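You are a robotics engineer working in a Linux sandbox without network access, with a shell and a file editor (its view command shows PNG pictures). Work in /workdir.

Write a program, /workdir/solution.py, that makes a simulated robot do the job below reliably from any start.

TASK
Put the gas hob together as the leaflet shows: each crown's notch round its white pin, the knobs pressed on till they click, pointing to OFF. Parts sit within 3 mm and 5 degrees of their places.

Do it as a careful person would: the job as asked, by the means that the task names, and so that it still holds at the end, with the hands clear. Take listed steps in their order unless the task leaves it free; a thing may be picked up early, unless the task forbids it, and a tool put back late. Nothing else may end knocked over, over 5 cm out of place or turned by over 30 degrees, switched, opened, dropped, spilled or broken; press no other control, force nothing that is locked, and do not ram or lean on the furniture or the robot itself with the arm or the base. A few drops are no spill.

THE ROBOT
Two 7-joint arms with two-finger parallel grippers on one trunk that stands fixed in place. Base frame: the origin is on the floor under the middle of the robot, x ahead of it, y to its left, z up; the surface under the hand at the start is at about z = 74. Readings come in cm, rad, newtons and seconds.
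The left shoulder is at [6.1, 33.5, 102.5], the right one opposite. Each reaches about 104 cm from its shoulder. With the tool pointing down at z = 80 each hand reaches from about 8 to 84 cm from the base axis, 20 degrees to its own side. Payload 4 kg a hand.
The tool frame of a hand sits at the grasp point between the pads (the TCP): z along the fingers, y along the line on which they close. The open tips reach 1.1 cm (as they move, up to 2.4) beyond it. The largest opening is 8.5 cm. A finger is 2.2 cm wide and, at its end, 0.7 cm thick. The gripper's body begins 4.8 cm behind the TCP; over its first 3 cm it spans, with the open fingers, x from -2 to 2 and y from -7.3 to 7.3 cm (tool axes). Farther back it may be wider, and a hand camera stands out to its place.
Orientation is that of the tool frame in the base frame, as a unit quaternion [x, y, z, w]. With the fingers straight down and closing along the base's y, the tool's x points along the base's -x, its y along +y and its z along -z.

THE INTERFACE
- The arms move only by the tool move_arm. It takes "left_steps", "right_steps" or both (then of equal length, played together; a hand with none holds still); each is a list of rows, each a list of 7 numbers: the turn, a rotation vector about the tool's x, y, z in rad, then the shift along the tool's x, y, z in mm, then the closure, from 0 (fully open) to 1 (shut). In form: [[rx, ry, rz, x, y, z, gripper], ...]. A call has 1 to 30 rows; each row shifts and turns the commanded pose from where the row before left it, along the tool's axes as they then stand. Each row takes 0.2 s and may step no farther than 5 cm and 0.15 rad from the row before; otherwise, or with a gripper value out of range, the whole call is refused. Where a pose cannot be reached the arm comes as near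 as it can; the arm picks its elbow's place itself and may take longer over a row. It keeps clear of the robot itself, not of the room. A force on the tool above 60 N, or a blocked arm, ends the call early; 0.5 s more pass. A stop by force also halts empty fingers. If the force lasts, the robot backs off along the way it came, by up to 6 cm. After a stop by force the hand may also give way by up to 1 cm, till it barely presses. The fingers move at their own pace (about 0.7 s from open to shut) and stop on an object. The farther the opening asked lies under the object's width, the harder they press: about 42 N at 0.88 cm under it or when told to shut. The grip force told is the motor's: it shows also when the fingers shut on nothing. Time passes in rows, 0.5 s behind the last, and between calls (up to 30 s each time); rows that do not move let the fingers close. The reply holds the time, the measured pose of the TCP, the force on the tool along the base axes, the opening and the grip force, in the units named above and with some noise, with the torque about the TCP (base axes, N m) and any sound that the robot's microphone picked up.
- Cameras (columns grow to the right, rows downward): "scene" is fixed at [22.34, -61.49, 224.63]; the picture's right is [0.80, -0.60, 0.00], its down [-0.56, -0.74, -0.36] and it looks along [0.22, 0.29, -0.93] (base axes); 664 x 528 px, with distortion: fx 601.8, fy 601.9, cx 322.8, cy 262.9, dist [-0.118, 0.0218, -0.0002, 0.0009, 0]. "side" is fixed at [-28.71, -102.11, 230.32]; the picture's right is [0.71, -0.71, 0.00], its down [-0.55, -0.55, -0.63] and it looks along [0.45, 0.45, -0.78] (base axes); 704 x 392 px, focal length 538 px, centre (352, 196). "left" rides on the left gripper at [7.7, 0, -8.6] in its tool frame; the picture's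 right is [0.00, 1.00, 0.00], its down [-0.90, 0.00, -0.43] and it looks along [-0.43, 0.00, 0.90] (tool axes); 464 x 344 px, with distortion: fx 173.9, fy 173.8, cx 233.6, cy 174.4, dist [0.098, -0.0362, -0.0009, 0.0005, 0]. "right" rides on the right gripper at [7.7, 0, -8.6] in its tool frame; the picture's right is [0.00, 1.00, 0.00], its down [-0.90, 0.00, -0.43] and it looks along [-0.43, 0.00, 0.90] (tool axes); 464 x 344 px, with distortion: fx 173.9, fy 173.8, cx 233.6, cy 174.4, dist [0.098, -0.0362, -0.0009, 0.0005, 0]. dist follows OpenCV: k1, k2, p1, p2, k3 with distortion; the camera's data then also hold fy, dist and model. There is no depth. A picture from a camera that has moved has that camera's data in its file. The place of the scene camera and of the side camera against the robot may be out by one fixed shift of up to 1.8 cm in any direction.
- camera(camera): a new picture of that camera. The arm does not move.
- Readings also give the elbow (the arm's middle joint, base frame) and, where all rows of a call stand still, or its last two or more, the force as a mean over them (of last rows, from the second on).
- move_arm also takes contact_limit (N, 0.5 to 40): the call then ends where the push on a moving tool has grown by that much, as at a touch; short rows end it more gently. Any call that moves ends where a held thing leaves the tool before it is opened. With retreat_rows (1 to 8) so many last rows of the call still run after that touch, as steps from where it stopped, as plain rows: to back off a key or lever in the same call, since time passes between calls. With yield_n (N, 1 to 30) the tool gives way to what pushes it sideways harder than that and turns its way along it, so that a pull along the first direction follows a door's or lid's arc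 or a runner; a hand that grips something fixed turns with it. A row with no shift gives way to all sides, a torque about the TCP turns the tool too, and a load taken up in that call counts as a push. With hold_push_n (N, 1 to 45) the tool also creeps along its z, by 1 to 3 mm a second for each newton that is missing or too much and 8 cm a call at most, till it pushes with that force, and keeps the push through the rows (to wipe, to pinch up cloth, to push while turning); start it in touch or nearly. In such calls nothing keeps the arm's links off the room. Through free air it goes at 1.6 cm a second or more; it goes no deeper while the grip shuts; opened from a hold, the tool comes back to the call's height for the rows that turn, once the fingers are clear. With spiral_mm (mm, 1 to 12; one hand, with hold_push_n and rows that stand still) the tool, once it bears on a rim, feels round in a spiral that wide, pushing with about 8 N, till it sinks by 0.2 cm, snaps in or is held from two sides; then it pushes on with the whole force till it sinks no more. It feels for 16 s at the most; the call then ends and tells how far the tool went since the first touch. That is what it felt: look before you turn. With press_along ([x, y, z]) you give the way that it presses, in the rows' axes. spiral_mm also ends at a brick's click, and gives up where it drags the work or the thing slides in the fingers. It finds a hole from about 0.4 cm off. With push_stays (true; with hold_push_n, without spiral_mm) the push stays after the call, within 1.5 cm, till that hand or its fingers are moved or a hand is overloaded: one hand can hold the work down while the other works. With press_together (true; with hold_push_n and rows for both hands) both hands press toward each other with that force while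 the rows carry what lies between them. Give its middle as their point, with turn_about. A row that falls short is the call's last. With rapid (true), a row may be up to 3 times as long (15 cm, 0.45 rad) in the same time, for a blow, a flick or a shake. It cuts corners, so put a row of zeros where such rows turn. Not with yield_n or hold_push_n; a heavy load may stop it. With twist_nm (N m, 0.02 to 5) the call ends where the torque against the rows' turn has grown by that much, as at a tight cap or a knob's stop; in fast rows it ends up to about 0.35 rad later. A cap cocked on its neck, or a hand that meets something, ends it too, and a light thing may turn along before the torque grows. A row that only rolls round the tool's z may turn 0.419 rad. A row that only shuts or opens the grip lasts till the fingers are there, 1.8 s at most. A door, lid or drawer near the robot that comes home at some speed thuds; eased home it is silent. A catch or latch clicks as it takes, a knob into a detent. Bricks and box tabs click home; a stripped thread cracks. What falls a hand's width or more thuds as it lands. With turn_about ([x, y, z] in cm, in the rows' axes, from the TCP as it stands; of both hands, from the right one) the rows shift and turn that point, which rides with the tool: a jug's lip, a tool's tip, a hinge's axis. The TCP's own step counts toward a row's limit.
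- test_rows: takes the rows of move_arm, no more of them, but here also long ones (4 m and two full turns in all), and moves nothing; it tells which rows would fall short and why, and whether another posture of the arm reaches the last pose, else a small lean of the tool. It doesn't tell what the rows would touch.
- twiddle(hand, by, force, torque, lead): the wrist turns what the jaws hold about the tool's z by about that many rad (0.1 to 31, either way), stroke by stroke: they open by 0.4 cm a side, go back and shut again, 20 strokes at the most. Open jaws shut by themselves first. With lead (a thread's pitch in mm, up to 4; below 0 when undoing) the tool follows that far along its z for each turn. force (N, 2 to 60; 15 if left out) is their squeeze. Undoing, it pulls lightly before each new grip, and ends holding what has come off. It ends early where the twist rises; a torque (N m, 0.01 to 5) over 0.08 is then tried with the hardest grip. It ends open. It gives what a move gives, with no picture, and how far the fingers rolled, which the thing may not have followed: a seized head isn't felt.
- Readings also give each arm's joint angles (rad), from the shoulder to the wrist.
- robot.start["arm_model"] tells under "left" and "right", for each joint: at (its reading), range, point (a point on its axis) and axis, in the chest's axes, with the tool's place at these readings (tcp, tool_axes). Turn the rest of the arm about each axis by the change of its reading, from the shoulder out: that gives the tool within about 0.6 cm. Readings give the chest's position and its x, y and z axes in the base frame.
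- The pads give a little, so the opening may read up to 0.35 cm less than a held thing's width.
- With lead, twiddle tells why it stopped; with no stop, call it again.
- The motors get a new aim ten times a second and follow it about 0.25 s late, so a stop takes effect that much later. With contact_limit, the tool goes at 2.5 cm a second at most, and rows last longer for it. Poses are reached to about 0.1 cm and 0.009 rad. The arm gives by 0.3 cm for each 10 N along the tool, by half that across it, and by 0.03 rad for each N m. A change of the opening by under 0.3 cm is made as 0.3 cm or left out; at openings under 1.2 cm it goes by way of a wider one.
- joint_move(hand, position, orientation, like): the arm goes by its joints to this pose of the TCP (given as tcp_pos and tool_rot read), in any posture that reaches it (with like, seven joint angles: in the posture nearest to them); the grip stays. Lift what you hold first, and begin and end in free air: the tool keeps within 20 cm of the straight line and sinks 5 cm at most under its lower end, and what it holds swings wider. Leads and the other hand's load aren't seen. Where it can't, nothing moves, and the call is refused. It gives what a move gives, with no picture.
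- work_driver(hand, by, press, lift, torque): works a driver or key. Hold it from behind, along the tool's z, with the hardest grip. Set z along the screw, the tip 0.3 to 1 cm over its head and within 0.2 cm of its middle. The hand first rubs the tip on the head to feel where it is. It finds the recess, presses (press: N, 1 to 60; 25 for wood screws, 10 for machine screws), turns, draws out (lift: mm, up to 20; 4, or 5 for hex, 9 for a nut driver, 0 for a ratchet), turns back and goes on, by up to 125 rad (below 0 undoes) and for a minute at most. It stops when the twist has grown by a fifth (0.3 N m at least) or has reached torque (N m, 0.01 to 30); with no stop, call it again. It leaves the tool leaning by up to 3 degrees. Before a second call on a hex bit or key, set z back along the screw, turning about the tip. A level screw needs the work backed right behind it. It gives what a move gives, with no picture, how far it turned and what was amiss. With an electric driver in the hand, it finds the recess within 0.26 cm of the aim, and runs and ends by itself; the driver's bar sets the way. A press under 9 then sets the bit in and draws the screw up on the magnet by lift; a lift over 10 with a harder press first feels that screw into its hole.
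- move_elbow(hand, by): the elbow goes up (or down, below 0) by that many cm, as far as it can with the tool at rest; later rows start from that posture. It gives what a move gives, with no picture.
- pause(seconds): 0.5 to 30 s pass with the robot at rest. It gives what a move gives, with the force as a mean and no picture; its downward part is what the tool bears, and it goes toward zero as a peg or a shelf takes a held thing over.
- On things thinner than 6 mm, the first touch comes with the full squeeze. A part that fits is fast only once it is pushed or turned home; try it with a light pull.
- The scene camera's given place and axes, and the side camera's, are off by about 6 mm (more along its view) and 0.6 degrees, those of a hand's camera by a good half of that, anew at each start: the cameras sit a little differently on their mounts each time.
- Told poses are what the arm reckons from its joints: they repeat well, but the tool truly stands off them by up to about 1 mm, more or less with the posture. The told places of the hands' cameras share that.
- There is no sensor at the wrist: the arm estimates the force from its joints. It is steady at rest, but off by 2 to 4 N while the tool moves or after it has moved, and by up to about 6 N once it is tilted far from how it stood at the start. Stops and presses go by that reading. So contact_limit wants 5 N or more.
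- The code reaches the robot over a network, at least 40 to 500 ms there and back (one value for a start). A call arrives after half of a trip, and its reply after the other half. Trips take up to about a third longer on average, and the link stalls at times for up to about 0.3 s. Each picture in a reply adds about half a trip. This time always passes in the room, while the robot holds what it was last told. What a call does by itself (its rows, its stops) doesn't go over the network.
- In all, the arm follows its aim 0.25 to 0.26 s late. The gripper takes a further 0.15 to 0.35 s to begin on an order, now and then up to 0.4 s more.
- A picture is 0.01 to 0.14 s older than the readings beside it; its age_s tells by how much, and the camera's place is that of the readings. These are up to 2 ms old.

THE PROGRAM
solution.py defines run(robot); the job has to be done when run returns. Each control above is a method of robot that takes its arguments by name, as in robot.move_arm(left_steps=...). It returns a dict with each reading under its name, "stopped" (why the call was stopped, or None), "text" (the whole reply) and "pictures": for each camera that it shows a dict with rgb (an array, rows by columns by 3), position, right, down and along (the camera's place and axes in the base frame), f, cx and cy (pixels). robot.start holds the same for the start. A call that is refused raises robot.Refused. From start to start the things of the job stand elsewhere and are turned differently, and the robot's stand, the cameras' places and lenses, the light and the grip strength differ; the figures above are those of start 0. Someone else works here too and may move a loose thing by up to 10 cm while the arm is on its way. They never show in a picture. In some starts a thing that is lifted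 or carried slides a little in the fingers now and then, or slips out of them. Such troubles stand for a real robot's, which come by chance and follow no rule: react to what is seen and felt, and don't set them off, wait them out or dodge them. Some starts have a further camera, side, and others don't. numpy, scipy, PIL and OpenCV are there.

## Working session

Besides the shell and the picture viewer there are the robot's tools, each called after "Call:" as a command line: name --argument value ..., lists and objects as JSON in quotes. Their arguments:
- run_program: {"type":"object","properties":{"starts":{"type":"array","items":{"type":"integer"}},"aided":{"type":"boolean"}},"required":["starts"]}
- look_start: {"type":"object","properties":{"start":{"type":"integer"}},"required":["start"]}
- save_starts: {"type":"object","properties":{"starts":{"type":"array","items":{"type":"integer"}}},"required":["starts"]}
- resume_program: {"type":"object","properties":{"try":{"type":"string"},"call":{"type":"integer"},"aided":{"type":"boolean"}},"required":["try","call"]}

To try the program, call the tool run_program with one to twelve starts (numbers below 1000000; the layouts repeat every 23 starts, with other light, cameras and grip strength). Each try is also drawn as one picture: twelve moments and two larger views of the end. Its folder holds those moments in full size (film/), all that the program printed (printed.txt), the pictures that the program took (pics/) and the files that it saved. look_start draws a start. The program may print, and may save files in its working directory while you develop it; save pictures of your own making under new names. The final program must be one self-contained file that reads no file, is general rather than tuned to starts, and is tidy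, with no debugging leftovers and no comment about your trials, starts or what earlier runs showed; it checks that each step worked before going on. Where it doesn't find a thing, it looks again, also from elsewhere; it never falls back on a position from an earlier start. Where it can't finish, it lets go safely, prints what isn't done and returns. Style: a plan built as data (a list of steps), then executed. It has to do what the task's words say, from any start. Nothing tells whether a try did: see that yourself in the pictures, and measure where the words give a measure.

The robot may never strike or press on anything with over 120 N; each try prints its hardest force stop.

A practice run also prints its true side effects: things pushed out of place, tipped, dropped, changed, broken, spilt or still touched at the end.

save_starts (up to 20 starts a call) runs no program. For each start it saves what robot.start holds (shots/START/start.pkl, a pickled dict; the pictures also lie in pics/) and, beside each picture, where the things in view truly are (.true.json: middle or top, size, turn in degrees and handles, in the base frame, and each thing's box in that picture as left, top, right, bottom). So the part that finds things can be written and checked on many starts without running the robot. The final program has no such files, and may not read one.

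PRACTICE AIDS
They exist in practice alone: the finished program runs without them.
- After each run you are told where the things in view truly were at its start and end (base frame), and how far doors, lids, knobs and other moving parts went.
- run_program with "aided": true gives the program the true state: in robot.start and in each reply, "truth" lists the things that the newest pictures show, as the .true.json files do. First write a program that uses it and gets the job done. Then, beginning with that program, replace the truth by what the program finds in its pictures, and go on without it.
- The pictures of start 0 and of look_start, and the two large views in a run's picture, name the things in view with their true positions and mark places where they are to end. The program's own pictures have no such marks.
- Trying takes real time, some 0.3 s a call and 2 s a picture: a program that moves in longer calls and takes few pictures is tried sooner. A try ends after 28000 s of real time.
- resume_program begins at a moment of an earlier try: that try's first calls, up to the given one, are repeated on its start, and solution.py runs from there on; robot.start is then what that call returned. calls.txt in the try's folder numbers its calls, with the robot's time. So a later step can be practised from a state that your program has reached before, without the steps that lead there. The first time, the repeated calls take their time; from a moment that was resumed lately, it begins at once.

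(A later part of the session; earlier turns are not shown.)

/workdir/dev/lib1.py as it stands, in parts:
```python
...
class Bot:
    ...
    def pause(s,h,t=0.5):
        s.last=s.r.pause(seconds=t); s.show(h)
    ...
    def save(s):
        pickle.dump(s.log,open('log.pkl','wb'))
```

View /tmp/chk1009b.png

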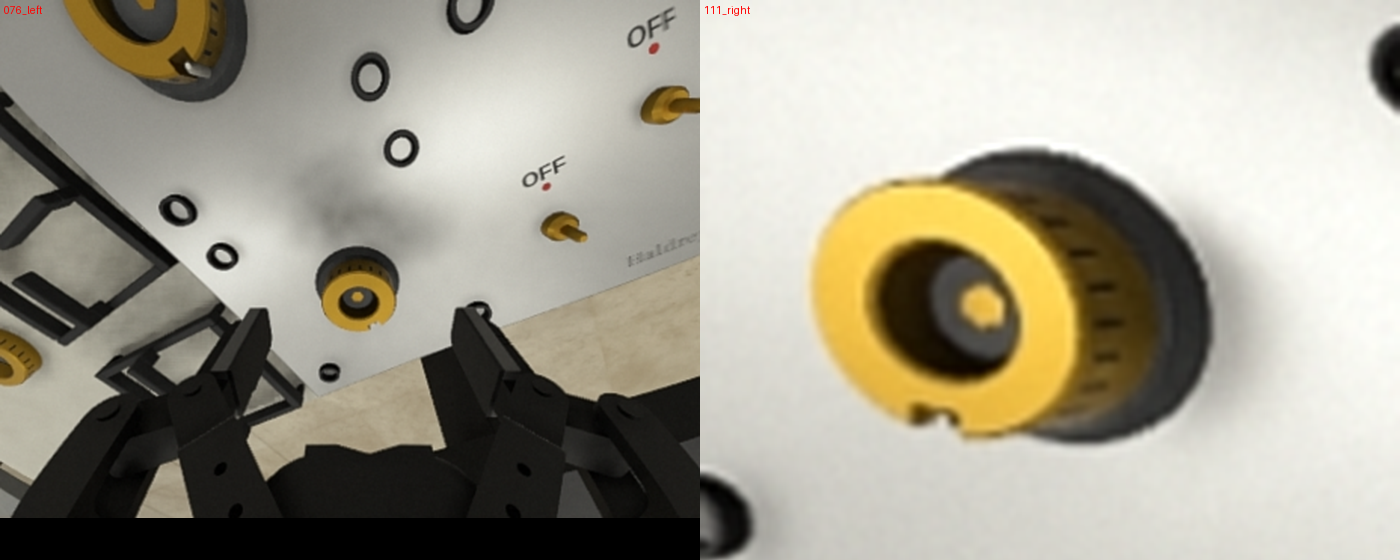

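```bash
cd /workdir && python3 - <<'E'
from PIL import Image, ImageDraw
d='runs/021_start1004/pics/'
names=['276_right','282_right','289_right','291_right','293_right','300_right','304_right','311_right','315_left','322_left','329_left','333_right']
W=Image.new('RGB',(464*4,344*3))
for i,n in enumerate(names):
    im=Image.open(d+n+'.png').convert('RGB'); ImageDraw.Draw(im).text((4,4),n,fill=(255,0,0))
    W.paste(im,(464*(i%4),344*(i//4)))
W.save('/tmp/chk1004.png')
E
sed -n 1470,1535p solution.py; sed -n 1589,1740p solution.py
```

```text
            spots = [spot for spot in self.worktop.free_spots(kind, ground)
                     if step or self.worktop.on_table(*spot[:2]) and apart(rigid(spot), part.pose) > 14]
            for spot, yaw in product(spots[:7], np.arange(0, kind.period or 0.1, np.pi / 4)):
                there = at(level(*spot, yaw))
                first = best_transfer(kind, picks, there, False, self.failed)
                cost = first.cost + (best_transfer(kind, there, puts, True, self.failed).cost if step else 0.0)
                if cost < least:
                    best, least = first, cost
        if best is None and tilt_of(part.pose) > np.pi / 2:
            best = best_transfer(kind, picks, picks, False, self.failed)
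        if best is None or not np.isfinite(best.cost):
            raise Hemmed(f"the {kind.name} can't be gripped where it lies")
        return best

    def headroom(self, tool, opening):
        """How far above a pose the hand, opened or not, is clear of everything that may lie about."""
        points = np.concatenate([hand_points(opening), hand_points(OPEN)])
        return max(0.8 - self.worktop.skyline().gap(carry(tool, points), 0.8), 1.0)

    def pick(self, part, transfer):
        """Makes sure from just above that the part is still there, and grips it."""
        arm, hold, kind = transfer.arm, transfer.hold, part.kind
        arm.closure, arm.hold = 0.0, hold
        self.travel(arm, raised(transfer.pick, self.headroom(transfer.pick, hold.width)))
        view = arm.look()
        pose, share, _ = fit_pose([view], kind.model, part.pose, (0.3, 0.3, 0.02, 1e-4, 1e-4, 0.03), (6, 4, 2, 2))
        if share < 0.4 or apart(pose, part.pose) > 0.5:
            raise Trouble(f"the {kind.name} is no longer where it was")
        grasp = rigid(pose[:3, 3] - part.pose[:3, 3]) @ transfer.pick
        arm.set_opening(hold.width + hold.slack)
        if arm.lower(grasp, 8.0) and arm.pose[2, 3] > grasp[2, 3] + 0.25:
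            raise Trouble(f"the fingers met something beside the {kind.name}")
        arm.grip(Part(kind, grasp @ inv(hold.tool)))
        self.worktop.loose.remove(part)

    def hand_over(self, giver):
        """Turns a part the other way up by passing it to the other hand, whose fingers cross those that hold it."""
        taker, = (arm for arm in self.arms if arm is not giver)
        kind, point = giver.held.kind, (self.worktop.hob[0, 3] - 9, 0, self.worktop.table() + 19)
        self.travel(giver, tool_pose(point, giver.sign * giver.hold.lean, 0, -giver.sign * np.pi / 2))
        part = Part(kind, giver.pose @ giver.held.pose)
        tools = tools_at(kind, part.pose)
        likeness = (tools * tool_pose((0, 0, 0), giver.sign * np.pi / 2, 1.2))[..., :3, :3].sum((-2, -1))
        best = np.unravel_index(likeness.argmax(), likeness.shape)
        taker.hold, taker.closure = holds_of(kind)[best[0]], 0.0
        taker.travel(tools[best] @ level(0, 0, -6), self.worktop.skyline(), self.worktop.hob[0, 3])
        try:
            taker.set_opening(taker.hold.width + 1.5 * taker.hold.slack)
            if taker.feel((0, 0, 6.35), 16, 8.0) and (inv(taker.pose) @ tools[best])[2, 3] > 0.3:
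                raise Trouble(f"the {taker.side} hand has met something beside the {kind.name}")
            taker.grip(part)
            giver.release()
        finally:
            for arm in self.arms:
                if not arm.held:
                    arm.set_opening(arm.hold.width + 1.5 * arm.hold.slack)
                    arm.move(arm.pose @ level(0, 0, -7))
        self.put_aside(taker)

    def against_bare(self, arm, tool):
        """A tool pose near this one from which the held part is seen against the bare plate or table."""
        ground, plate, points = self.worktop.ground(), self.worktop.hob[2, 3], cloud(arm.held.solid(), 1.5)
        tools = np.array([level(r * np.cos(a), r * np.sin(a), 0) for r in (0, 3, 5, 7) for a in ALL_ROUND[::2]]) @ tool
        gaps = ground.gap(carry(tools, np.concatenate([points, hand_points(arm.hold.width)])), 1.6)
        tools[:, 2, 3] += np.maximum(1.2 - gaps, 0)
        cameras = (tools @ CAMERA_MOUNT)[:, None, :3, 3]
    def put_aside(self, arm):
        """Sets the held part down on the free spot that is easiest to reach."""
        ground = self.worktop.ground()
        attitude = over(arm.held.kind.height / 2) if arm.hold.from_below() else np.eye(4)
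        spots = self.worktop.free_spots(arm.held.kind, ground)
        goals = [level(*spot, yaw) @ attitude for spot in spots for yaw in ALL_ROUND]
        tools = np.reshape(goals, (-1, 4, 4)) @ inv(arm.held.pose)
        costs = (arm.strain(tools) + arm.strain(raised(tools, 8)) + 0.02 * norm((tools - arm.pose)[:, :2, 3], axis=1)
                 + ground.crowding(carry(tools, hand_points(arm.hold.width + arm.hold.slack))))
        if not np.isfinite(costs).any():
            raise Hopeless(f"there is no room to put the {arm.held.kind.name} down")
        self.set_down(arm, goals[costs.argmin()])

    def make_room(self, part):
        """Moves the nearest thing that can be lifted away from a part."""
        worktop = self.worktop
        others = {other: None for other in worktop.loose if other is not part and other.share}
        others |= {Part(SUPPORT, worktop.seat(step)): step for step in worktop.seated if step.kind is SUPPORT}
        other = min(others, key=lambda other: apart(other.pose, part.pose) - other.kind.radius, default=None)
        if other is None or apart(other.pose, part.pose) > other.kind.radius + part.kind.radius + 5:
            raise Trouble(f"the {part.kind.name} is out of the fingers' reach")
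        if others[other]:
            other = worktop.unseat(others[other])
        transfer = self.choose(other)
        self.pick(other, transfer)
        self.put_down(transfer)

    def put_down(self, transfer):
        if transfer.hold.from_below():
            self.hand_over(transfer.arm)
        else:
            self.set_down(transfer.arm, transfer.goal)

    # Checking and carrying out the steps

    def inspect(self, step):
        """Whether a step's part sits as it should; if in doubt, it is looked at from a second side too."""
        worktop, kind, views = self.worktop, step.kind, []
        covers = [piece for other in worktop.seated if other.kind is SUPPORT and kind.family == "cap"
                  for piece in placed(SUPPORT.solid, worktop.seat(other))]
        for _ in range(2):
            expected = Part(kind, worktop.seat(step))
            views.append(self.look_at(expected, 0.7, views).without(covers))
            hob = worktop.hob_in(views[-1], expected)
            fits = [fit_pose(views, kind.model, hob @ level(*step.seat) @ level(0, 0, 0, turn), SEATED, (5, 3, 2, 2))
                    for turn in ((0, -0.12, 0.12) if kind.family == "crown" else (0,))]
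            pose, share, _ = max(fits, key=lambda fitted: fitted[1])
            if (share > 0.55 and step.miss(hob, pose) < (2.0 if step.push else 1.0)
                    and agreement(views, Part(kind, pose)) > -0.6):
                return True
        return False

    def advance(self, step):
        """Moves a step's part once: into its seat, or to a spot on the way there."""
        worktop, part = self.worktop, self.locate(step.kind)
        if step.miss(worktop.hob, part.pose) > 1:
            try:
                transfer = self.choose(part, step if step == self.undone()[0] else None)
            except Hemmed:
                self.hemmed = step
                return self.make_room(part)
            self.failed[transfer.arm, transfer.hold] += 1
            self.pick(part, transfer)
            self.hemmed = None
            if not transfer.final:
                self.put_down(transfer)
            else:
                part = self.seat_part(transfer.arm, transfer.goal, step)
                if not self.inspect(step):
                    worktop.fallen.add(step.kind)
                    raise Trouble(f"the {step.kind.name} does not sit as it should")
            self.failed[transfer.arm, transfer.hold] -= 1
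            if not transfer.final:
                return
        self.hemmed = None
        worktop.loose.remove(part)
        worktop.seated.add(step)

    def review(self):
        """Looks at the uppermost parts again, in case a falling one has hit them."""
        for step in PLAN:
            if step.kind.family in ("cap", "support", "knob") and not self.inspect(step):
                self.worktop.unseat(step)
                self.worktop.fallen.add(step.kind)
                raise Trouble(f"the {step} no longer sits as it should")

    def recover(self, trouble):
        """Frees both hands after some trouble."""
        for _ in range(5):
            print(f"Trouble: {trouble}.")
            if isinstance(trouble, Slipped):
                self.worktop.lose(trouble.part)
            try:
                for arm in self.arms:
                    if arm.held:
                        self.put_aside(arm)
                    elif arm.closure > 0:
                        self.let_go(arm)
                        arm.closure = 0.0
                return
            except Trouble as further:
                trouble = further
        raise Hopeless(trouble)

    def undone(self):
        return [step for step in PLAN if not self.worktop or step not in self.worktop.seated]

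    def work(self):
        """Takes the steps in their order, each till its part has been seen to sit."""
        tries = Counter()
        while self.undone():
            step = self.hemmed or self.undone()[0]
            tries[step] += 1
            if tries[step] > 12:
                raise Hopeless(f"the {step} has been tried too often")
            try:
                self.advance(step)
                if self.worktop.fallen and not self.undone() and tries["review"] < 3:
                    tries["review"] += 1
                    self.review()
            except Trouble as trouble:
                self.recover(trouble)

    def finish(self):
        """Lowers whatever is still held till it rests, lets go of it and takes the hands away."""
        for arm in self.arms:
            with suppress(Trouble):
                for _ in range(4):
                    if arm.held and arm.lower(raised(arm.pose, -5), 6.0):
                        self.let_go(arm)
            with suppress(Trouble):
                if self.worktop:
                    self.park(arm)


def run(robot):
    """Puts the hob together, and prints what could not be done."""
    job = Job(robot)
    try:
        job.set_up()
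        job.work()
    except (Trouble, Hopeless) as trouble:
        print(f"Stopped: {trouble}.")
    job.finish()
    for step in job.undone():
        print(f"Not done: {step}.")
```

View /tmp/chk1004.png

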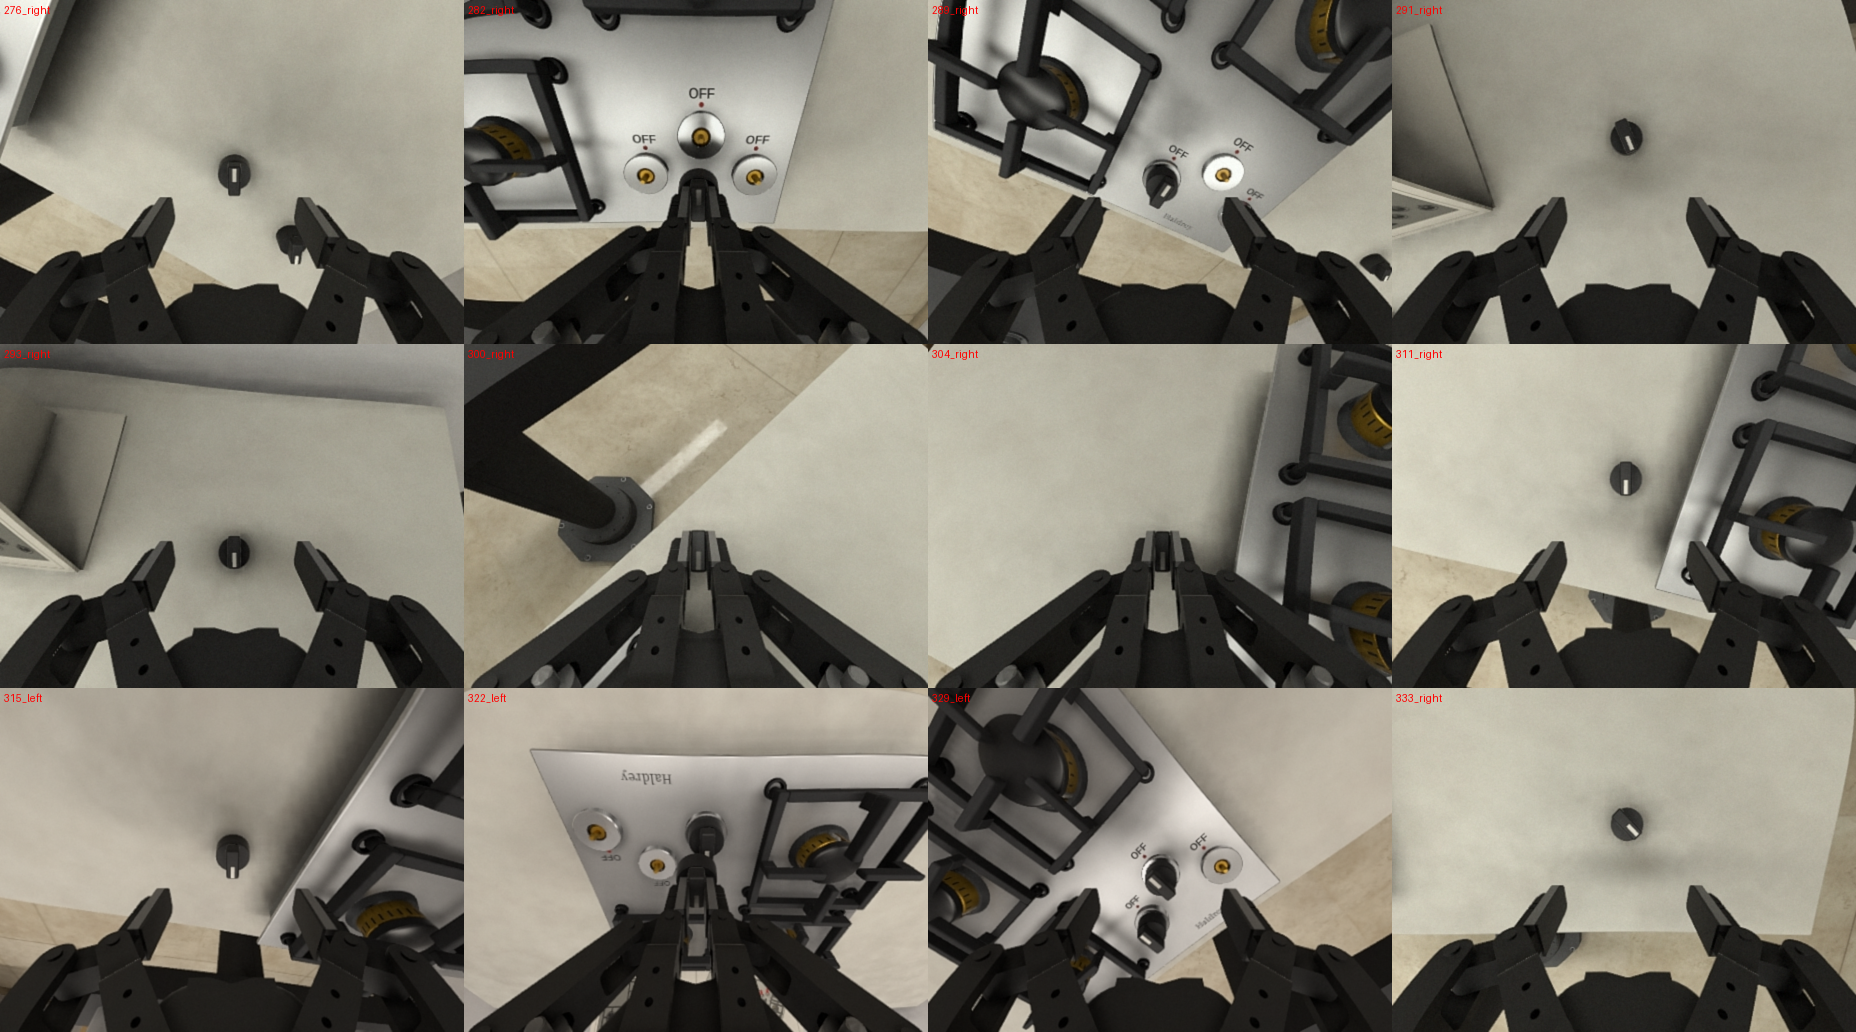

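```bash
cd /workdir && grep -n "def lower" -B28 -A32 solution.py; cat runs/021_start1004/pics/300_right.json; echo; sed -n 250,262p runs/021_start1004/calls.txt; cat dev/build.sh; ls dev
```

```text
974-        else:
975-            self.settle()
976-        start, end = self.here(), self.figures(goal)
977-        routes = [[start, end]]
978-        for share, upright in product((0.25, 0.5, 0.75), (False, True)):
979-            _, _, z, yaw, lean, roll = middle = start + share * (end - start)
980-            x, y = self.between(middle, middle, [0])[0, :2, 3]
981-            drawn_in = tool_pose((min(x, hub), y, z), yaw, 0.0 if upright else lean, roll)
982-            routes.append([start, self.figures(drawn_in, yaw - self.azimuth(drawn_in)), end])
983-
984-        def rated(route):
985-            poses = np.concatenate([self.between(a, b, np.linspace(0, 1, 25)) for a, b in zip(route, route[1:])])
986-            wrists = self.wrist(poses)
987-            lack = self.NEAR ** 2 - norm(wrists[:, :2], axis=1) ** 2
988-            cramped = np.where(lack > 0, np.sqrt(np.abs(lack)) - wrists[:, 2], -np.inf)
989-            height = (poses[:, 2, 3] + np.maximum(1.2 - ground.gap(carry(poses, points), 1.6), cramped)).max()
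990-            poses[:, 2, 3] = np.maximum(poses[:, 2, 3], height)
991-            awkward = 40 * max(0.4 - self.bend(poses).min(), 0) + 10 * np.isinf(self.strain(poses)).mean()
992-            return height + len(route) + awkward, height, route
993-
994-        _, height, route = min(map(rated, routes), key=lambda rating: rating[0])
995-        above = [np.array([*station[:2], max(station[2], height), *station[3:]]) for station in route]
996-        self.follow([*above, end], 3.0 if self.held else 4.5)
997-
998-    def set_opening(self, opening):
999-        self.closure = float(np.clip(1 - opening / OPEN, 0, 1))
1000-        self.send([self.STILL])
1001-
1002:    def lower(self, goal, limit):
1003-        """Lines up over a goal and goes straight down to it, slowly at the end; tells whether a touch ended that."""
1004-        if np.abs(self.pose - goal)[:2].max() > 0.3 or np.abs(self.pose - goal)[:3, :3].max() > 0.03:
1005-            self.move(raised(goal, self.pose[2, 3] - goal[2, 3]))
1006-        height = self.pose[2, 3] - goal[2, 3]
1007-        slow = min(height, 0.9)
1008-        heights = [height, *np.linspace(height, slow, int((height - slow) / 0.5) + 2), *np.linspace(slow, 0, 6)[1:]]
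1009-        rows = self.differences(np.array([self.pose, *[raised(goal, height) for height in heights]]))
1010-        return bool(self.send(rows.tolist(), contact_limit=limit))
1011-
1012-    def feel(self, shift, rows, limit):
1013-        """Shifts the tool along its own axes till the push has grown by a limit; tells whether it has."""
1014-        return bool(self.send([[0, 0, 0, *np.multiply(shift, 10 / rows)]] * rows, contact_limit=limit))
1015-
1016-
1017-# ---------------------------------------------------------------------------------------- holds
1018-
1019-ALL_ROUND = np.radians(range(-180, 180, 15))
1020-
1021-
1022-@dataclass(eq=False)
1023-class Hold:
1024-    """A way to have a part between the fingers."""
1025-    tool: np.ndarray  # the tool's pose in the part's axes
1026-    lean: float
1027-    width: float
1028-    slack: float  # how much wider the fingers stand before and after
1029-    cost: float
1030-    final: bool  # whether the part can be seated in this hold
1031-
1032-    def from_below(self):
1033-        return self.tool[2, 2] > 0
1034-
{"position": [49.67, 16.58, 91.87], "right": [0.7045, 0.7097, -0.0058], "down": [0.6857, -0.6826, -0.253], "along": [-0.1836, 0.1743, -0.9674], "f": 173.9, "cx": 233.6, "cy": 174.4, "fy": 173.8, "dist": [0.098, -0.0362, -0.0009, 0.0005, 0], "model": "radial", "age_s": 0.086}
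250 566.5 s move_arm
251 566.7 s camera
252 568.6 s move_arm
253 571.9 s move_arm
254 573.4 s move_arm
255 579.0 s move_arm
256 583.7 s move_arm
257 583.9 s camera
258 586.3 s move_arm
259 590.5 s move_arm
260 595.5 s move_arm
261 595.7 s camera
262 597.0 s move_arm
#!/bin/bash
# usage: dev/build.sh [clean | extra python line]
cd /workdir
cat src/a_models.py src/b_vision.py src/c_motion.py src/d_job.py > dev/sol.py
if [ "$1" = clean ]; then cp dev/sol.py solution.py; else cat dev/sol.py dev/harness.py > solution.py; echo "$1" >> solution.py; fi
echo "KINDS = [*CROWNS.values(), *CAPS.values(), SUPPORT, BEZEL, KNOB]" >> dev/sol.py
python3 -m py_compile solution.py
a.png
b.png
ba0.py
brief.sh
build.sh
bz.pkl
e1.py
e2.py
ed.py
ends.py
exp_drop.py
exp_flip.py
exp_place.py
exp_sweep.py
fallen_cases.py
final_candidate1.py
fit0.py
grip.py
harness.py
held.py
hob.pkl
hobs.py
judge.py
lay.png
lay.py
leaf.py
lib0.py
lib1.py
m0.png
m1.png
m2.png
m3.png
m_hob.py
m_parts.py
mont.py
o_bezel.png
o_boss.png
o_cap.png
o_knob.png
rec.py
rect.py
sol.py
summ.py
summ.txt
t1.py
t_bz.py
t_bz2.py
t_cap.py
t_fall2.py
t_fallen.py
t_hand.py
t_held.py
t_held2.py
t_ins.py
t_ins2.py
t_insp.py
t_loc.py
t_plan.py
t_scene.py
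t_short.py
t_up.py
t_up2.py
t_x.py
t_y.py
x1.py
x10.py
x2.py
x3.py
x4.py
x5.py
x6.py
x7.py
x8.py
x9.py
```

```bash
cd /workdir && grep -n "^class Arm" -A135 solution.py
```

```text
810:class Arm:
811-    """An arm with its hand and its camera."""
812-
813-    UPPER, FORE, HAND = 42.1, 31.4, 30.95
814-    NEAR, FAR = 27.0, 72.0  # the wrist's range from the shoulder
815-    STILL = [0.0] * 6
816-
817-    def __init__(self, robot, side):
818-        self.robot, self.side, self.sign = robot, side, 1 if side == "left" else -1
819-        chest = rigid(robot.start["chest position"], np.transpose(robot.start["chest axes"]))
820-        self.shoulder = carry(chest, np.array(robot.start["arm_model"][side]["point"]))[1]
821-        self.rest = tool_pose(self.shoulder + (16, 37 * self.sign, -5), 0.4 * self.sign)
822-        self.read(robot.start)
823-        self.camera_frame, self.camera_error = np.eye(4), np.zeros(6)
824-        self.closure = 0.0
825-        self.held = None  # the part between the fingers, its pose in tool axes
826-        self.hold = None
827-        self.clicked = False
828-
829-    def read(self, reply):
830-        self.reply = reply
831-        rotation = Rotation.from_quat(reply[f"{self.side}_tool_rot"]).as_matrix()
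832-        self.pose = rigid(reply[f"{self.side}_tcp_pos"], rotation)
833-        self.opening = reply[f"{self.side}_opening"]
834-        self.joints = reply[f"{self.side}_joint angles"]
835-
836-    def call(self, control, **arguments):
837-        try:
838-            self.read(getattr(self.robot, control)(**arguments))
839-        except self.robot.Refused as refusal:
840-            raise Trouble(f"the {self.side} arm has refused a move ({refusal})") from refusal
841-
842-    def solid(self):
843-        return placed(finger_solid(np.clip(self.opening, 0, OPEN)) + PALM_SOLID, self.pose)
844-
845-    def look(self):
846-        view = View(self.robot.camera(camera=self.side)["pictures"][self.side], self.camera_frame, self.camera_error)
847-        if self.camera_error.any():
848-            self.pose = view.told @ inv(CAMERA_MOUNT)
849-        return view.without(self.solid(), 3 if self.camera_error.any() else 10)
850-
851-    def wrist(self, poses):
852-        return poses[..., :3, 3] - self.HAND * poses[..., :3, 2] - self.shoulder
853-
854-    def azimuth(self, poses):
855-        wrist = self.wrist(poses)
856-        return np.arctan2(wrist[..., 1], wrist[..., 0])
857-
858-    def bend(self, poses):
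859-        """For each tool pose the angle between forearm and tool, the elbow being up."""
860-        wrist = self.wrist(poses)
861-        span, azimuth = norm(wrist, axis=-1), self.azimuth(poses)
862-        at_wrist = (span ** 2 + self.FORE ** 2 - self.UPPER ** 2) / (2 * span * self.FORE)
863-        slope = np.arcsin(wrist[..., 2] / span) - np.arccos(np.clip(at_wrist, -1, 1))
864-        forearm = np.stack([np.cos(slope) * np.cos(azimuth), np.cos(slope) * np.sin(azimuth), np.sin(slope)], -1)
865-        return np.arccos(np.clip((forearm * poses[..., :3, 2]).sum(-1), -1, 1))
866-
867-    def strain(self, poses):
868-        """For each tool pose a cost that grows towards the joints' limits, and is endless out of reach."""
869-        span, bend = norm(self.wrist(poses), axis=-1), self.bend(poses)
870-        turn = np.abs(wrap(yaw_of(poses) - self.azimuth(poses)))
871-        cost = (0.05 * turn ** 2 + np.maximum(turn - 2.2, 0) + 0.1 * np.maximum(span - 68, 0)
872-                + 6 * np.maximum(0.4 - bend, 0) + 2 * np.maximum(bend - 1.7, 0) + 20 * poses[..., 2, 1] ** 2)
873-        return np.where((span < self.FAR) & (span > self.NEAR) & (bend < 1.87) & (turn < 2.5), cost, np.inf)
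874-
875-    def figures(self, pose, turn=0.0):
876-        """A pose as the wrist's x and y, the TCP's z, yaw, lean and roll; the yaw lies near the azimuth plus turn."""
877-        yaw, pitch, roll = Rotation.from_matrix((pose @ FLIP)[:3, :3]).as_euler("ZYX")
878-        near = self.azimuth(pose) + turn
879-        return np.array([*self.wrist(pose)[:2], pose[2, 3], near + wrap(yaw - near), -pitch, roll])
880-
881-    def between(self, start, goal, shares):
882-        """Poses on the way on which the wrist goes straight and the hand turns within its range."""
883-        figures = start + np.outer(shares, goal - start)
884-        poses = np.array([tool_pose((0, 0, z), *angles) for _, _, z, *angles in figures])
885-        poses[:, :2, 3] = figures[:, :2] - self.wrist(poses)[:, :2]
886-        return poses
887-
888-    def here(self):
889-        return self.figures(self.pose, 0.0 if self.twisted() else -self.sign * self.joints[6])
890-
891-    def leg(self, start, goal, pace):
892-        """Rows from start to goal of at most pace each, easing in and out."""
893-        shares = np.linspace(0, 1, 21)
894-        steps = self.differences(self.between(start, goal, shares))
895-        effort = np.cumsum([0, *np.maximum(norm(steps[:, 3:], axis=1) / 10 / pace, norm(steps[:, :3], axis=1) / 0.13)])
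896-        count = int(effort[-1]) + (3 if effort[-1] > 1 else 1)
897-        if count > 28:
898-            return self.leg(start, (start + goal) / 2, pace) + self.leg((start + goal) / 2, goal, pace)
899-        speeds = np.minimum(3, np.minimum(np.arange(count), np.arange(count)[::-1]) + 1)
900-        marks = np.interp(np.cumsum(speeds) / speeds.sum() * effort[-1], effort + 1e-9 * shares, shares)
901-        return [self.differences(self.between(start, goal, [0, *marks[:-1], 1])).tolist()]
902-
903-    @staticmethod
904-    def differences(poses):
905-        steps = inv(poses[:-1]) @ poses[1:]
906-        return np.c_[Rotation.from_matrix(steps[:, :3, :3]).as_rotvec(), 10 * steps[:, :3, 3]]
907-
908-    def send(self, rows, **options):
909-        self.call("move_arm", **{f"{self.side}_steps": [[*row, self.closure] for row in rows]}, **options)
910-        self.clicked |= any(sound in str(self.reply.get("heard")) for sound in ("snap", "click"))
911-        if self.held and (self.opening < self.hold.width - 0.45 or "left the tool" in self.reply["text"]):
912-            raise Slipped(self.release())
913-        return self.reply["stopped"]
914-
915-    def grip(self, part):
916-        """Closes the fingers on a part, which comes to lie midway between them."""
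917-        self.set_opening(0)
918-        if abs(self.opening + 0.05 - self.hold.width) > 0.35:
919-            raise Trouble(f"the fingers did not close on the {part.kind.name} as they should")
920-        self.held = Part(part.kind, inv(self.pose) @ part.pose)
921-        self.held.pose[1, 3] = 0.0
922-
923-    def release(self):
924-        """Gives the held part as it stands in the room, and no longer counts it as held."""
925-        part, self.held = Part(self.held.kind, self.pose @ self.held.pose), None
926-        return part
927-
928-    def twisted(self):
929-        """Whether the shoulder or the wrist has gone over to its other side."""
930-        return self.joints[1] < 0 or self.joints[5] < 0
931-
932-    def settle(self):
933-        """Brings an arm with an empty hand back to its usual posture, the elbow up, if it has strayed from that."""
934-        if self.twisted():
935-            nearer = -0.3 * self.wrist(self.pose)[:2] * (norm(self.wrist(self.pose)[:2]) > 50)
936-            for shift in ((0, 0, 6), (*nearer, max(self.shoulder[2] + 2 - self.pose[2, 3], 0))):
937-                with suppress(Trouble):
938-                    self.move(rigid(shift) @ self.pose, 4.0)
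939-            if self.pose[2, 3] > self.shoulder[2] - 5:
940-                self.call("joint_move", hand=self.side, position=self.rest[:3, 3].tolist(),
941-                          orientation=Rotation.from_matrix(self.rest[:3, :3]).as_quat().tolist(),
942-                          like=[-float(self.azimuth(self.rest)), 0.3, 0.0, 1.8, 0.0, 1.0, 0.0])
943-        elif abs(self.joints[2]) > 0.6:
944-            self.call("move_elbow", hand=self.side, by=15.0)
945-
```

```bash
cd /workdir && cat > solution.py <<'E'
def run(robot):
    print(robot.start["text"])
    print(robot.pause(seconds=1.0)["text"])
E
cat dev/harness.py | head -80
```

```text
# ------------------------------------------------------------------ development harness
import pickle as _pickle, time as _time, traceback as _tb, os as _os
np.set_printoptions(precision=3, suppress=True, linewidth=220)
_REPLAY = None   # (path, number of calls)
_NOTES = []
_LOG = open("trace.txt", "w")
def _p(*a):
    print(*a, file=_LOG, flush=True)
class _Rec:
    def __init__(s, robot):
        s.r = robot; s.Refused = robot.Refused; s.calls = []; s.old = []; s.start = robot.start; s.truth = None; s.t = 0
        if _REPLAY:
            s.start, s.old = _pickle.load(open(_REPLAY[0], "rb")); s.old = s.old[:_REPLAY[1]]
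    def __getattr__(s, name):
        def f(**kw):
            n = len(s.calls)
            if n < len(s.old):
                assert s.old[n][0] == name, (n, name, s.old[n][0])
                r = s.old[n][2]
            else:
                r = getattr(s.r, name)(**kw)
            s.calls.append((name, kw, r))
            s.t = r.get("t", s.t)
            if r.get("truth"): s.truth = r["truth"]
            if name == "camera": _p(f"  #{n+1} camera", kw["camera"], "pic", sum(c[0] == "camera" for c in s.calls))
            else:
                h = "left" if "left_steps" in kw or kw.get("hand") == "left" else "right"
                extra = [l for l in r["text"].split("\n") if not l.startswith(("t:", "left_", "right_", "chest", "truth")) and "joints allow" not in l]
                _p(f"  #{n+1} {name} {h} n={len(kw.get(h+'_steps', []))}", {k: v for k, v in kw.items() if not k.endswith("steps") and k != "press_along"} or "", "t", r.get("t"), r.get(h+"_tcp_pos"), "F", r.get(h+"_wrist_force"), "op", r.get(h+"_opening"), r.get(h+"_grip_force"), "q", np.round(r.get(h+"_joint angles", 0), 2).tolist(), " | ".join(extra).replace("the force on the tool changed by as much as was asked; the commanded pose now lies on the row's line, as far along as the tool got", "TOUCH")[:300])
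            return r
        return f
_NM = {"knob bezel": "bezel", "hob knob": "knob"}
def _vs(rec, kind, pose):
    c = [x for x in rec.truth or [] if _NM.get(x["name"], x["name"].replace(" burner", "")) == kind.name]
    if not c: return "(no truth)"
    mid = (pose @ level(0, 0, kind.height / 2))[:3, 3]
    x = min(c, key=lambda x: norm(x["centre"] - mid))
    off = {"crown": -90, "knob": 90}.get(kind.family, 0)
    dy = np.degrees(wrap(yaw_of(pose) - np.radians(x["yaw"] + off), kind.period)).round(1) if kind.period else ""
    return f"truth {x['centre']} yaw {x['yaw']} tilt {x['tilt']} ERR {(mid - x['centre']).round(2)} dyaw {dy}"
def _fmt(x):
    if isinstance(x, Part): return f"<{x.kind.name} {x.pose[:3,3].round(2)} yaw {np.degrees(yaw_of(x.pose)):.1f} tilt {np.degrees(tilt_of(x.pose)):.1f} s {x.share:.2f}>"
    if isinstance(x, Transfer): return f"<{x.arm.side} cost {x.cost:.2f} final {x.final} w {x.hold.width} lean {np.degrees(np.arcsin(x.pick[2,0])):.0f} pick {x.pick[:3,3].round(1)} yaw {np.degrees(yaw_of(x.pick)):.0f} put {x.put[:3,3].round(1)} yaw {np.degrees(yaw_of(x.put)):.0f}>"
    if isinstance(x, Arm): return x.side
    if isinstance(x, Kind): return x.name
    if isinstance(x, View): return "view"
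    if isinstance(x, (list, tuple)): return "[" + ", ".join(map(_fmt, x)) + "]"
    if isinstance(x, np.ndarray) and x.shape == (4, 4): return f"({x[:3,3].round(2)} yaw {np.degrees(yaw_of(x)):.2f})"
    return str(x)
_JOB = []
def _trace(Job, name):
    old = getattr(Job, name)
    def f(self, *a, **k):
        if name == "set_up": _JOB.append(self)
        job = _JOB[-1]
        _p(f"> {name}", *map(_fmt, a)); t = _time.process_time()
        if name == "regard": _NOTES.append(("regard", len(job.robot.calls) + 1, a[0].held.kind.name, a[0].held.pose.copy(), a[0].hold.width))
        try: r = old(self, *a, **k)
        except (Trouble, Hopeless) as e:
            _p(f"! {name}: {e}"); raise
        more = ""
        if isinstance(r, Part): more = _vs(job.robot, r.kind, r.pose)
        if name == "inspect": more = _vs(job.robot, a[0].kind, job.worktop.seat(a[0]))
        if name == "inspect": _NOTES.append(("inspect", len(job.robot.calls), PLAN.index(a[0]), job.worktop.hob.copy()))
        if name == "calibrate": more = a[0].camera_error; _NOTES.append(("calibrate", a[0].side, a[0].camera_frame, a[0].camera_error))
        if name == "regard" and a[0].held:
            w = a[0].pose @ a[0].held.pose
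            more = f"held {_fmt(Part(a[0].held.kind, w, a[0].held.share))} in hand {a[0].held.pose[:3,3]} " + _vs(job.robot, a[0].held.kind, w)
        _p(f"< {name}", _fmt(r) if r is not None else "", more, f"cpu {_time.process_time()-t:.1f}")
        if name == "advance" and a[0] in job.worktop.seated: _p(f"done {a[0]} t={job.robot.t} calls={len(job.robot.calls)}")
        return r
    setattr(Job, name, f)
for _n in "set_up calibrate take_in take_in_fallen look_for survey choose pick regard inspect advance seat_part let_go recover set_down put_aside make_room review hand_over".split():
    for _c in (Job, Worktop):
        if hasattr(_c, _n): _trace(_c, _n)
_lower = Arm.lower
def lower(self, goal, limit):
    r = _lower(self, goal, limit)
```

Call:
resume_program --try "021_start1004" --call 258

```text
start 1004: the program ran to its end; ended at 588 s after 1 calls; force stops 0; side effects: hb support1 is still touched; hb knob2 is still touched; picture: runs/022_start1004/film.png
truly, at the start (base frame, cm): small burner crown middle [72.2, 36.6, 74.8], turned -146.0 degrees; small burner cap middle [52.2, -59.3, 74.7], turned 53.0 degrees; pan support middle [53.7, 26.3, 76.3], turned 87.0 degrees; medium burner crown middle [58.9, 46.0, 74.8], turned -64.0 degrees; medium burner cap middle [73.6, -60.0, 74.7], turned -26.0 degrees; pan support middle [72.8, 23.3, 76.3], turned -80.0 degrees; large burner crown middle [93.2, 22.1, 74.8], turned 91.0 degrees; large burner cap middle [86.0, -40.1, 74.7], turned -113.0 degrees; pan support middle [72.6, -32.1, 76.3], turned -89.0 degrees; knob bezel middle [52.7, -31.0, 74.4], turned -23.0 degrees; knob bezel middle [59.5, -28.4, 74.4], turned 15.0 degrees; knob bezel middle [49.2, 38.2, 74.4], turned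 52.0 degrees; hob knob middle [59.0, -37.5, 75.4], turned -49.0 degrees; hob knob middle [56.8, -48.7, 75.4], turned 135.0 degrees; hob knob middle [94.2, -45.5, 75.4], turned 98.0 degrees; gas hob middle [65.0, -5.0, 77.0], turned -90.0 degrees
truly, at the end (base frame, cm): small burner crown middle [57.2, 3.5, 79.4], turned -91.0 degrees; small burner cap middle [57.3, 3.5, 80.3], turned 111.0 degrees; pan support middle [73.0, 3.4, 80.3], turned 90.0 degrees; medium burner crown middle [73.0, 3.5, 79.4], turned -90.0 degrees; medium burner cap middle [73.0, 3.5, 80.3], turned 19.0 degrees; pan support middle [57.3, 3.4, 80.3], turned -90.0 degrees; large burner crown middle [73.0, -13.5, 79.4], turned -91.0 degrees; large burner cap middle [73.0, -13.5, 80.3], turned -98.0 degrees; pan support middle [73.0, -13.5, 80.3], turned -90.0 degrees; knob bezel middle [55.0, -19.1, 78.4], turned -7.0 degrees; knob bezel middle [58.8, -13.8, 78.4], turned 44.0 degrees; knob bezel middle [55.0, -8.6, 78.4], turned 1.0 degrees; hob knob middle [55.0, -8.6, 80.4], turned -90.0 degrees; hob knob middle [56.8, -48.7, 75.4], turned 135.0 degrees; hob knob middle [49.0, 17.0, 76.5], turned -135.0 degrees; gas hob middle [65.0, -5.0, 77.0], turned -90.0 degrees
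t: 586.3
left_tcp_pos: [21.75, 70.42, 97.42]
left_tool_rot: [0.98, 0.199, 0.002, -0.001]
left_wrist_force: [-0.3, 0.0, 0.5]
left_moment: [0.09, -0.04, -0.09]
left_opening: 8.53
left_grip_force: 0.0
left_joint angles: [-0.654, 0.342, 0.702, 1.759, -0.244, 1.126, 1.033]
left_elbow: [17.1, 42.41, 142.02]
right_tcp_pos: [49.58, 16.36, 79.14]
right_tool_rot: [0.358, 0.869, 0.129, -0.318]
right_wrist_force: [2.1, 1.2, 2.5]
right_moment: [-0.14, 0.29, 0.19]
right_opening: 1.2
right_grip_force: 45.5
right_joint angles: [0.311, 1.349, -0.826, 0.785, 0.119, 1.269, 1.705]
right_elbow: [45.22, -21.2, 112.22]
right joints allow a turn about the tool's z of: [5.236, -1.571]
chest position: [0.0, 0.0, 102.49]
chest axes: [[1.0, 0.0, 0.0], [0.0, 1.0, 0.0], [0.0, 0.0, 1.0]]
stopped in row 7 (right hand): the force on the tool changed by as much as was asked; the commanded pose now lies on the row's line, as far along as the tool got
t: 588.0
left_tcp_pos: [21.75, 70.42, 97.41]
left_tool_rot: [0.98, 0.199, 0.002, -0.001]
left_wrist_force: [-0.6, 0.1, 0.9]
left_mean force: [-0.56, 0.19, 0.64]
left_moment: [0.08, -0.09, -0.1]
left_opening: 8.53
left_grip_force: 0.1
left_joint angles: [-0.654, 0.342, 0.702, 1.759, -0.244, 1.126, 1.033]
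left_elbow: [17.1, 42.41, 142.02]
right_tcp_pos: [49.63, 16.33, 79.18]
right_tool_rot: [0.36, 0.868, 0.131, -0.317]
right_wrist_force: [1.8, 1.0, 2.6]
right_mean force: [1.88, 1.83, 2.99]
right_moment: [-0.07, 0.35, 0.13]
right_opening: 1.2
right_grip_force: 45.6
right_joint angles: [0.305, 1.347, -0.826, 0.794, 0.117, 1.26, 1.703]
right_elbow: [45.19, -21.4, 112.3]
chest position: [0.0, 0.0, 102.49]
chest axes: [[1.0, 0.0, 0.0], [0.0, 1.0, 0.0], [0.0, 0.0, 1.0]]
```

```bash
cd /workdir && cp dev/final_candidate1.py solution.py && md5sum solution.py
```

```text
c535cfa73201be581c50477134f62a77  solution.py
```

```bash
cd /workdir && md5sum solution.py && grep -n "PALM_SOLID" solution.py && grep -n "^PALM_SOLID" -B25 -A32 solution.py && grep -n "^class Ground" -A62 solution.py
```

```text
c535cfa73201be581c50477134f62a77  solution.py
227:PALM_SOLID = (lathe([(4.2, -6.8), (4.2, -14)], 12) + lathe([(5.0, -14), (5.0, -24)], 12)
776:    return np.concatenate([cloud(fingers[:4], 0.6), cloud(fingers[4:], 1.5), cloud(PALM_SOLID, 3.0)])
843:        return placed(finger_solid(np.clip(self.opening, 0, OPEN)) + PALM_SOLID, self.pose)
202-                    (0.77, 0.95, 0.28, 0.47, 0.35), (0.05, 0.22, 0.73, 0.90, 0.3), (0.26, 0.48, 0.65, 0.94, 0.35),
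203-                    (0.53, 0.70, 0.69, 0.86, 0.55), (0.75, 0.97, 0.65, 0.94, 0.55), (0.02, 0.32, 0.02, 0.09, 0.4)]
204-
205-CAMERA_MOUNT = rigid((7.69, 0, -8.59), [[0, -0.9025, -0.4307], [1, 0, 0], [0, -0.4307, 0.9025]])
206-OPEN = 8.5
207-PAD = 1.1  # half a pad's width
208-
209-
210-def tip_reach(opening):
211-    """How far the finger tips stand beyond the TCP."""
212-    return np.sqrt(5.75 ** 2 - (opening / 2 - 0.55) ** 2) - 3.35
213-
214-
215-def finger_solid(opening):
216-    """Pads, fingers and their links in tool axes; the two pads come first."""
217-    h, t = opening / 2, tip_reach(opening)
218-    slabs = [(PAD, [(h, t), (h + 0.7, t), (h + 0.7, t - 3.8), (h, t - 3.8)]),
219-             (0.7, [(h + 0.7, t - 0.3), (h + 1.4, t - 1.8), (h + 1.4, t - 3.8), (h + 0.7, t - 3.8)]),
220-             (1.35, [(h, t - 3.8), (h + 1.5, t - 3.8), (h + 3.1, t - 5.3), (h + 3.1, t - 6.3), (h, t - 5.7)]),
221-             (2.0, [(h, t - 4.6), (h + 1.3, t - 4.6), (h + 1.4, t - 5.4), (2.0, -8.8), (0.6, -8.4)]),
222-             (1.4, [(h + 2, t - 5.1), (h + 3.2, t - 5.1), (7.3, -9.5), (5.0, -10.0)])]
223-    return [np.array([(x, side * y, z) for x in (-half, half) for y, z in corners])
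224-            for half, corners in slabs for side in (-1, 1)]
225-
226-
227:PALM_SOLID = (lathe([(4.2, -6.8), (4.2, -14)], 12) + lathe([(5.0, -14), (5.0, -24)], 12)
228-              + box((4, 10.8), (-2.8, 2.8), (-7.2, -13)) + box((4, 11.5), (-5, 5), (-16, -22)))
229-
230-
231-# --------------------------------------------------------------------------------------- vision
232-
233-
234-class View:
235-    """A picture, its camera's told pose put right by a frame in the room and by an error in its own axes."""
236-
237-    def __init__(self, picture, frame=np.eye(4), error=np.zeros(6)):
238-        axes = Rotation.from_matrix(np.transpose([picture[k] for k in ("right", "down", "along")]))
239-        self.told = frame @ rigid(picture["position"], axes.as_matrix())
240-        self.pose = self.told @ nudge(error)
241-        self.focal = np.array([picture["f"], picture.get("fy", picture["f"])])
242-        self.middle = np.array([picture["cx"], picture["cy"]])
243-        self.dist = picture.get("dist", np.zeros(5))
244-        rgb = picture["rgb"].astype(np.float32)
245-        self.hidden = np.zeros(rgb.shape[:2], np.uint8)
246-        self.size = np.array(rgb.shape[1::-1])
247-        self.widest = 1.1 * norm(self.size / 2 / self.focal)
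248-        grey = rgb.mean(2)
249-        rgb *= 150 / np.median(rgb[grey > np.median(grey)], axis=0)
250-        grey = rgb.mean(2)
251-        self.rgb = rgb
252-        # Each tone rises from the inside of a layer to its outside.
253-        self.tones = {"dark": grey, "light": -grey,
254-                      "brass": rgb[..., 2] - rgb[..., 0], "red": rgb[..., 1] - rgb[..., 0]}
255-
256-    def pixels(self, flat):
257-        k1, k2, p1, p2, k3 = self.dist
258-        a, b = flat[..., 0], flat[..., 1]
259-        r = np.minimum(a * a + b * b, self.widest ** 2)
779:class Ground:
780-    """A map of how high things stand on a floor about the hob."""
781-
782-    CELL, HALF = 0.2, 90
783-
784-    def __init__(self, hob, solid, floor):
785-        self.corner = hob[:2, 3] - self.HALF
786-        heights = np.full((round(2 * self.HALF / self.CELL),) * 2, floor, np.float32)
787-        for piece in sorted(solid, key=lambda piece: piece[:, 2].max()):
788-            if piece[:, 2].max() > floor:
789-                corners = ((piece[:, :2] - self.corner)[:, ::-1] / self.CELL * 8).round().astype(np.int32)
790-                cv2.fillConvexPoly(heights, cv2.convexHull(corners), piece[:, 2].max(), shift=3)
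791-        self.widened = {0: heights}
792-
793-    def height(self, points, margin):
794-        """The greatest height within a margin of each point."""
795-        if margin not in self.widened:
796-            disc = cv2.getStructuringElement(cv2.MORPH_ELLIPSE, (2 * round(margin / self.CELL) + 1,) * 2)
797-            self.widened[margin] = cv2.dilate(self.widened[0], disc)
798-        index = np.clip((points[..., :2] - self.corner) / self.CELL + 0.5, 0, len(self.widened[0]) - 1).astype(int)
799-        return self.widened[margin][index[..., 0], index[..., 1]]
800-
801-    def gap(self, points, margin):
802-        return (points[..., 2] - self.height(points, margin)).min(-1)
803-
804-    def crowding(self, points):
805-        """For each set of points a cost that grows as things stand nearer, and is endless where they touch."""
806-        return sum(np.where(self.gap(points, margin) < -0.2, cost, 0.0)
807-                   for margin, cost in ((0, np.inf), (0.2, 3.0), (0.4, 1.0), (0.8, 0.3), (1.4, 0.1)))
808-
809-
810-class Arm:
811-    """An arm with its hand and its camera."""
812-
813-    UPPER, FORE, HAND = 42.1, 31.4, 30.95
814-    NEAR, FAR = 27.0, 72.0  # the wrist's range from the shoulder
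815-    STILL = [0.0] * 6
816-
817-    def __init__(self, robot, side):
818-        self.robot, self.side, self.sign = robot, side, 1 if side == "left" else -1
819-        chest = rigid(robot.start["chest position"], np.transpose(robot.start["chest axes"]))
820-        self.shoulder = carry(chest, np.array(robot.start["arm_model"][side]["point"]))[1]
821-        self.rest = tool_pose(self.shoulder + (16, 37 * self.sign, -5), 0.4 * self.sign)
822-        self.read(robot.start)
823-        self.camera_frame, self.camera_error = np.eye(4), np.zeros(6)
824-        self.closure = 0.0
825-        self.held = None  # the part between the fingers, its pose in tool axes
826-        self.hold = None
827-        self.clicked = False
828-
829-    def read(self, reply):
830-        self.reply = reply
831-        rotation = Rotation.from_quat(reply[f"{self.side}_tool_rot"]).as_matrix()
832-        self.pose = rigid(reply[f"{self.side}_tcp_pos"], rotation)
833-        self.opening = reply[f"{self.side}_opening"]
834-        self.joints = reply[f"{self.side}_joint angles"]
835-
836-    def call(self, control, **arguments):
837-        try:
838-            self.read(getattr(self.robot, control)(**arguments))
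839-        except self.robot.Refused as refusal:
840-            raise Trouble(f"the {self.side} arm has refused a move ({refusal})") from refusal
841-
```

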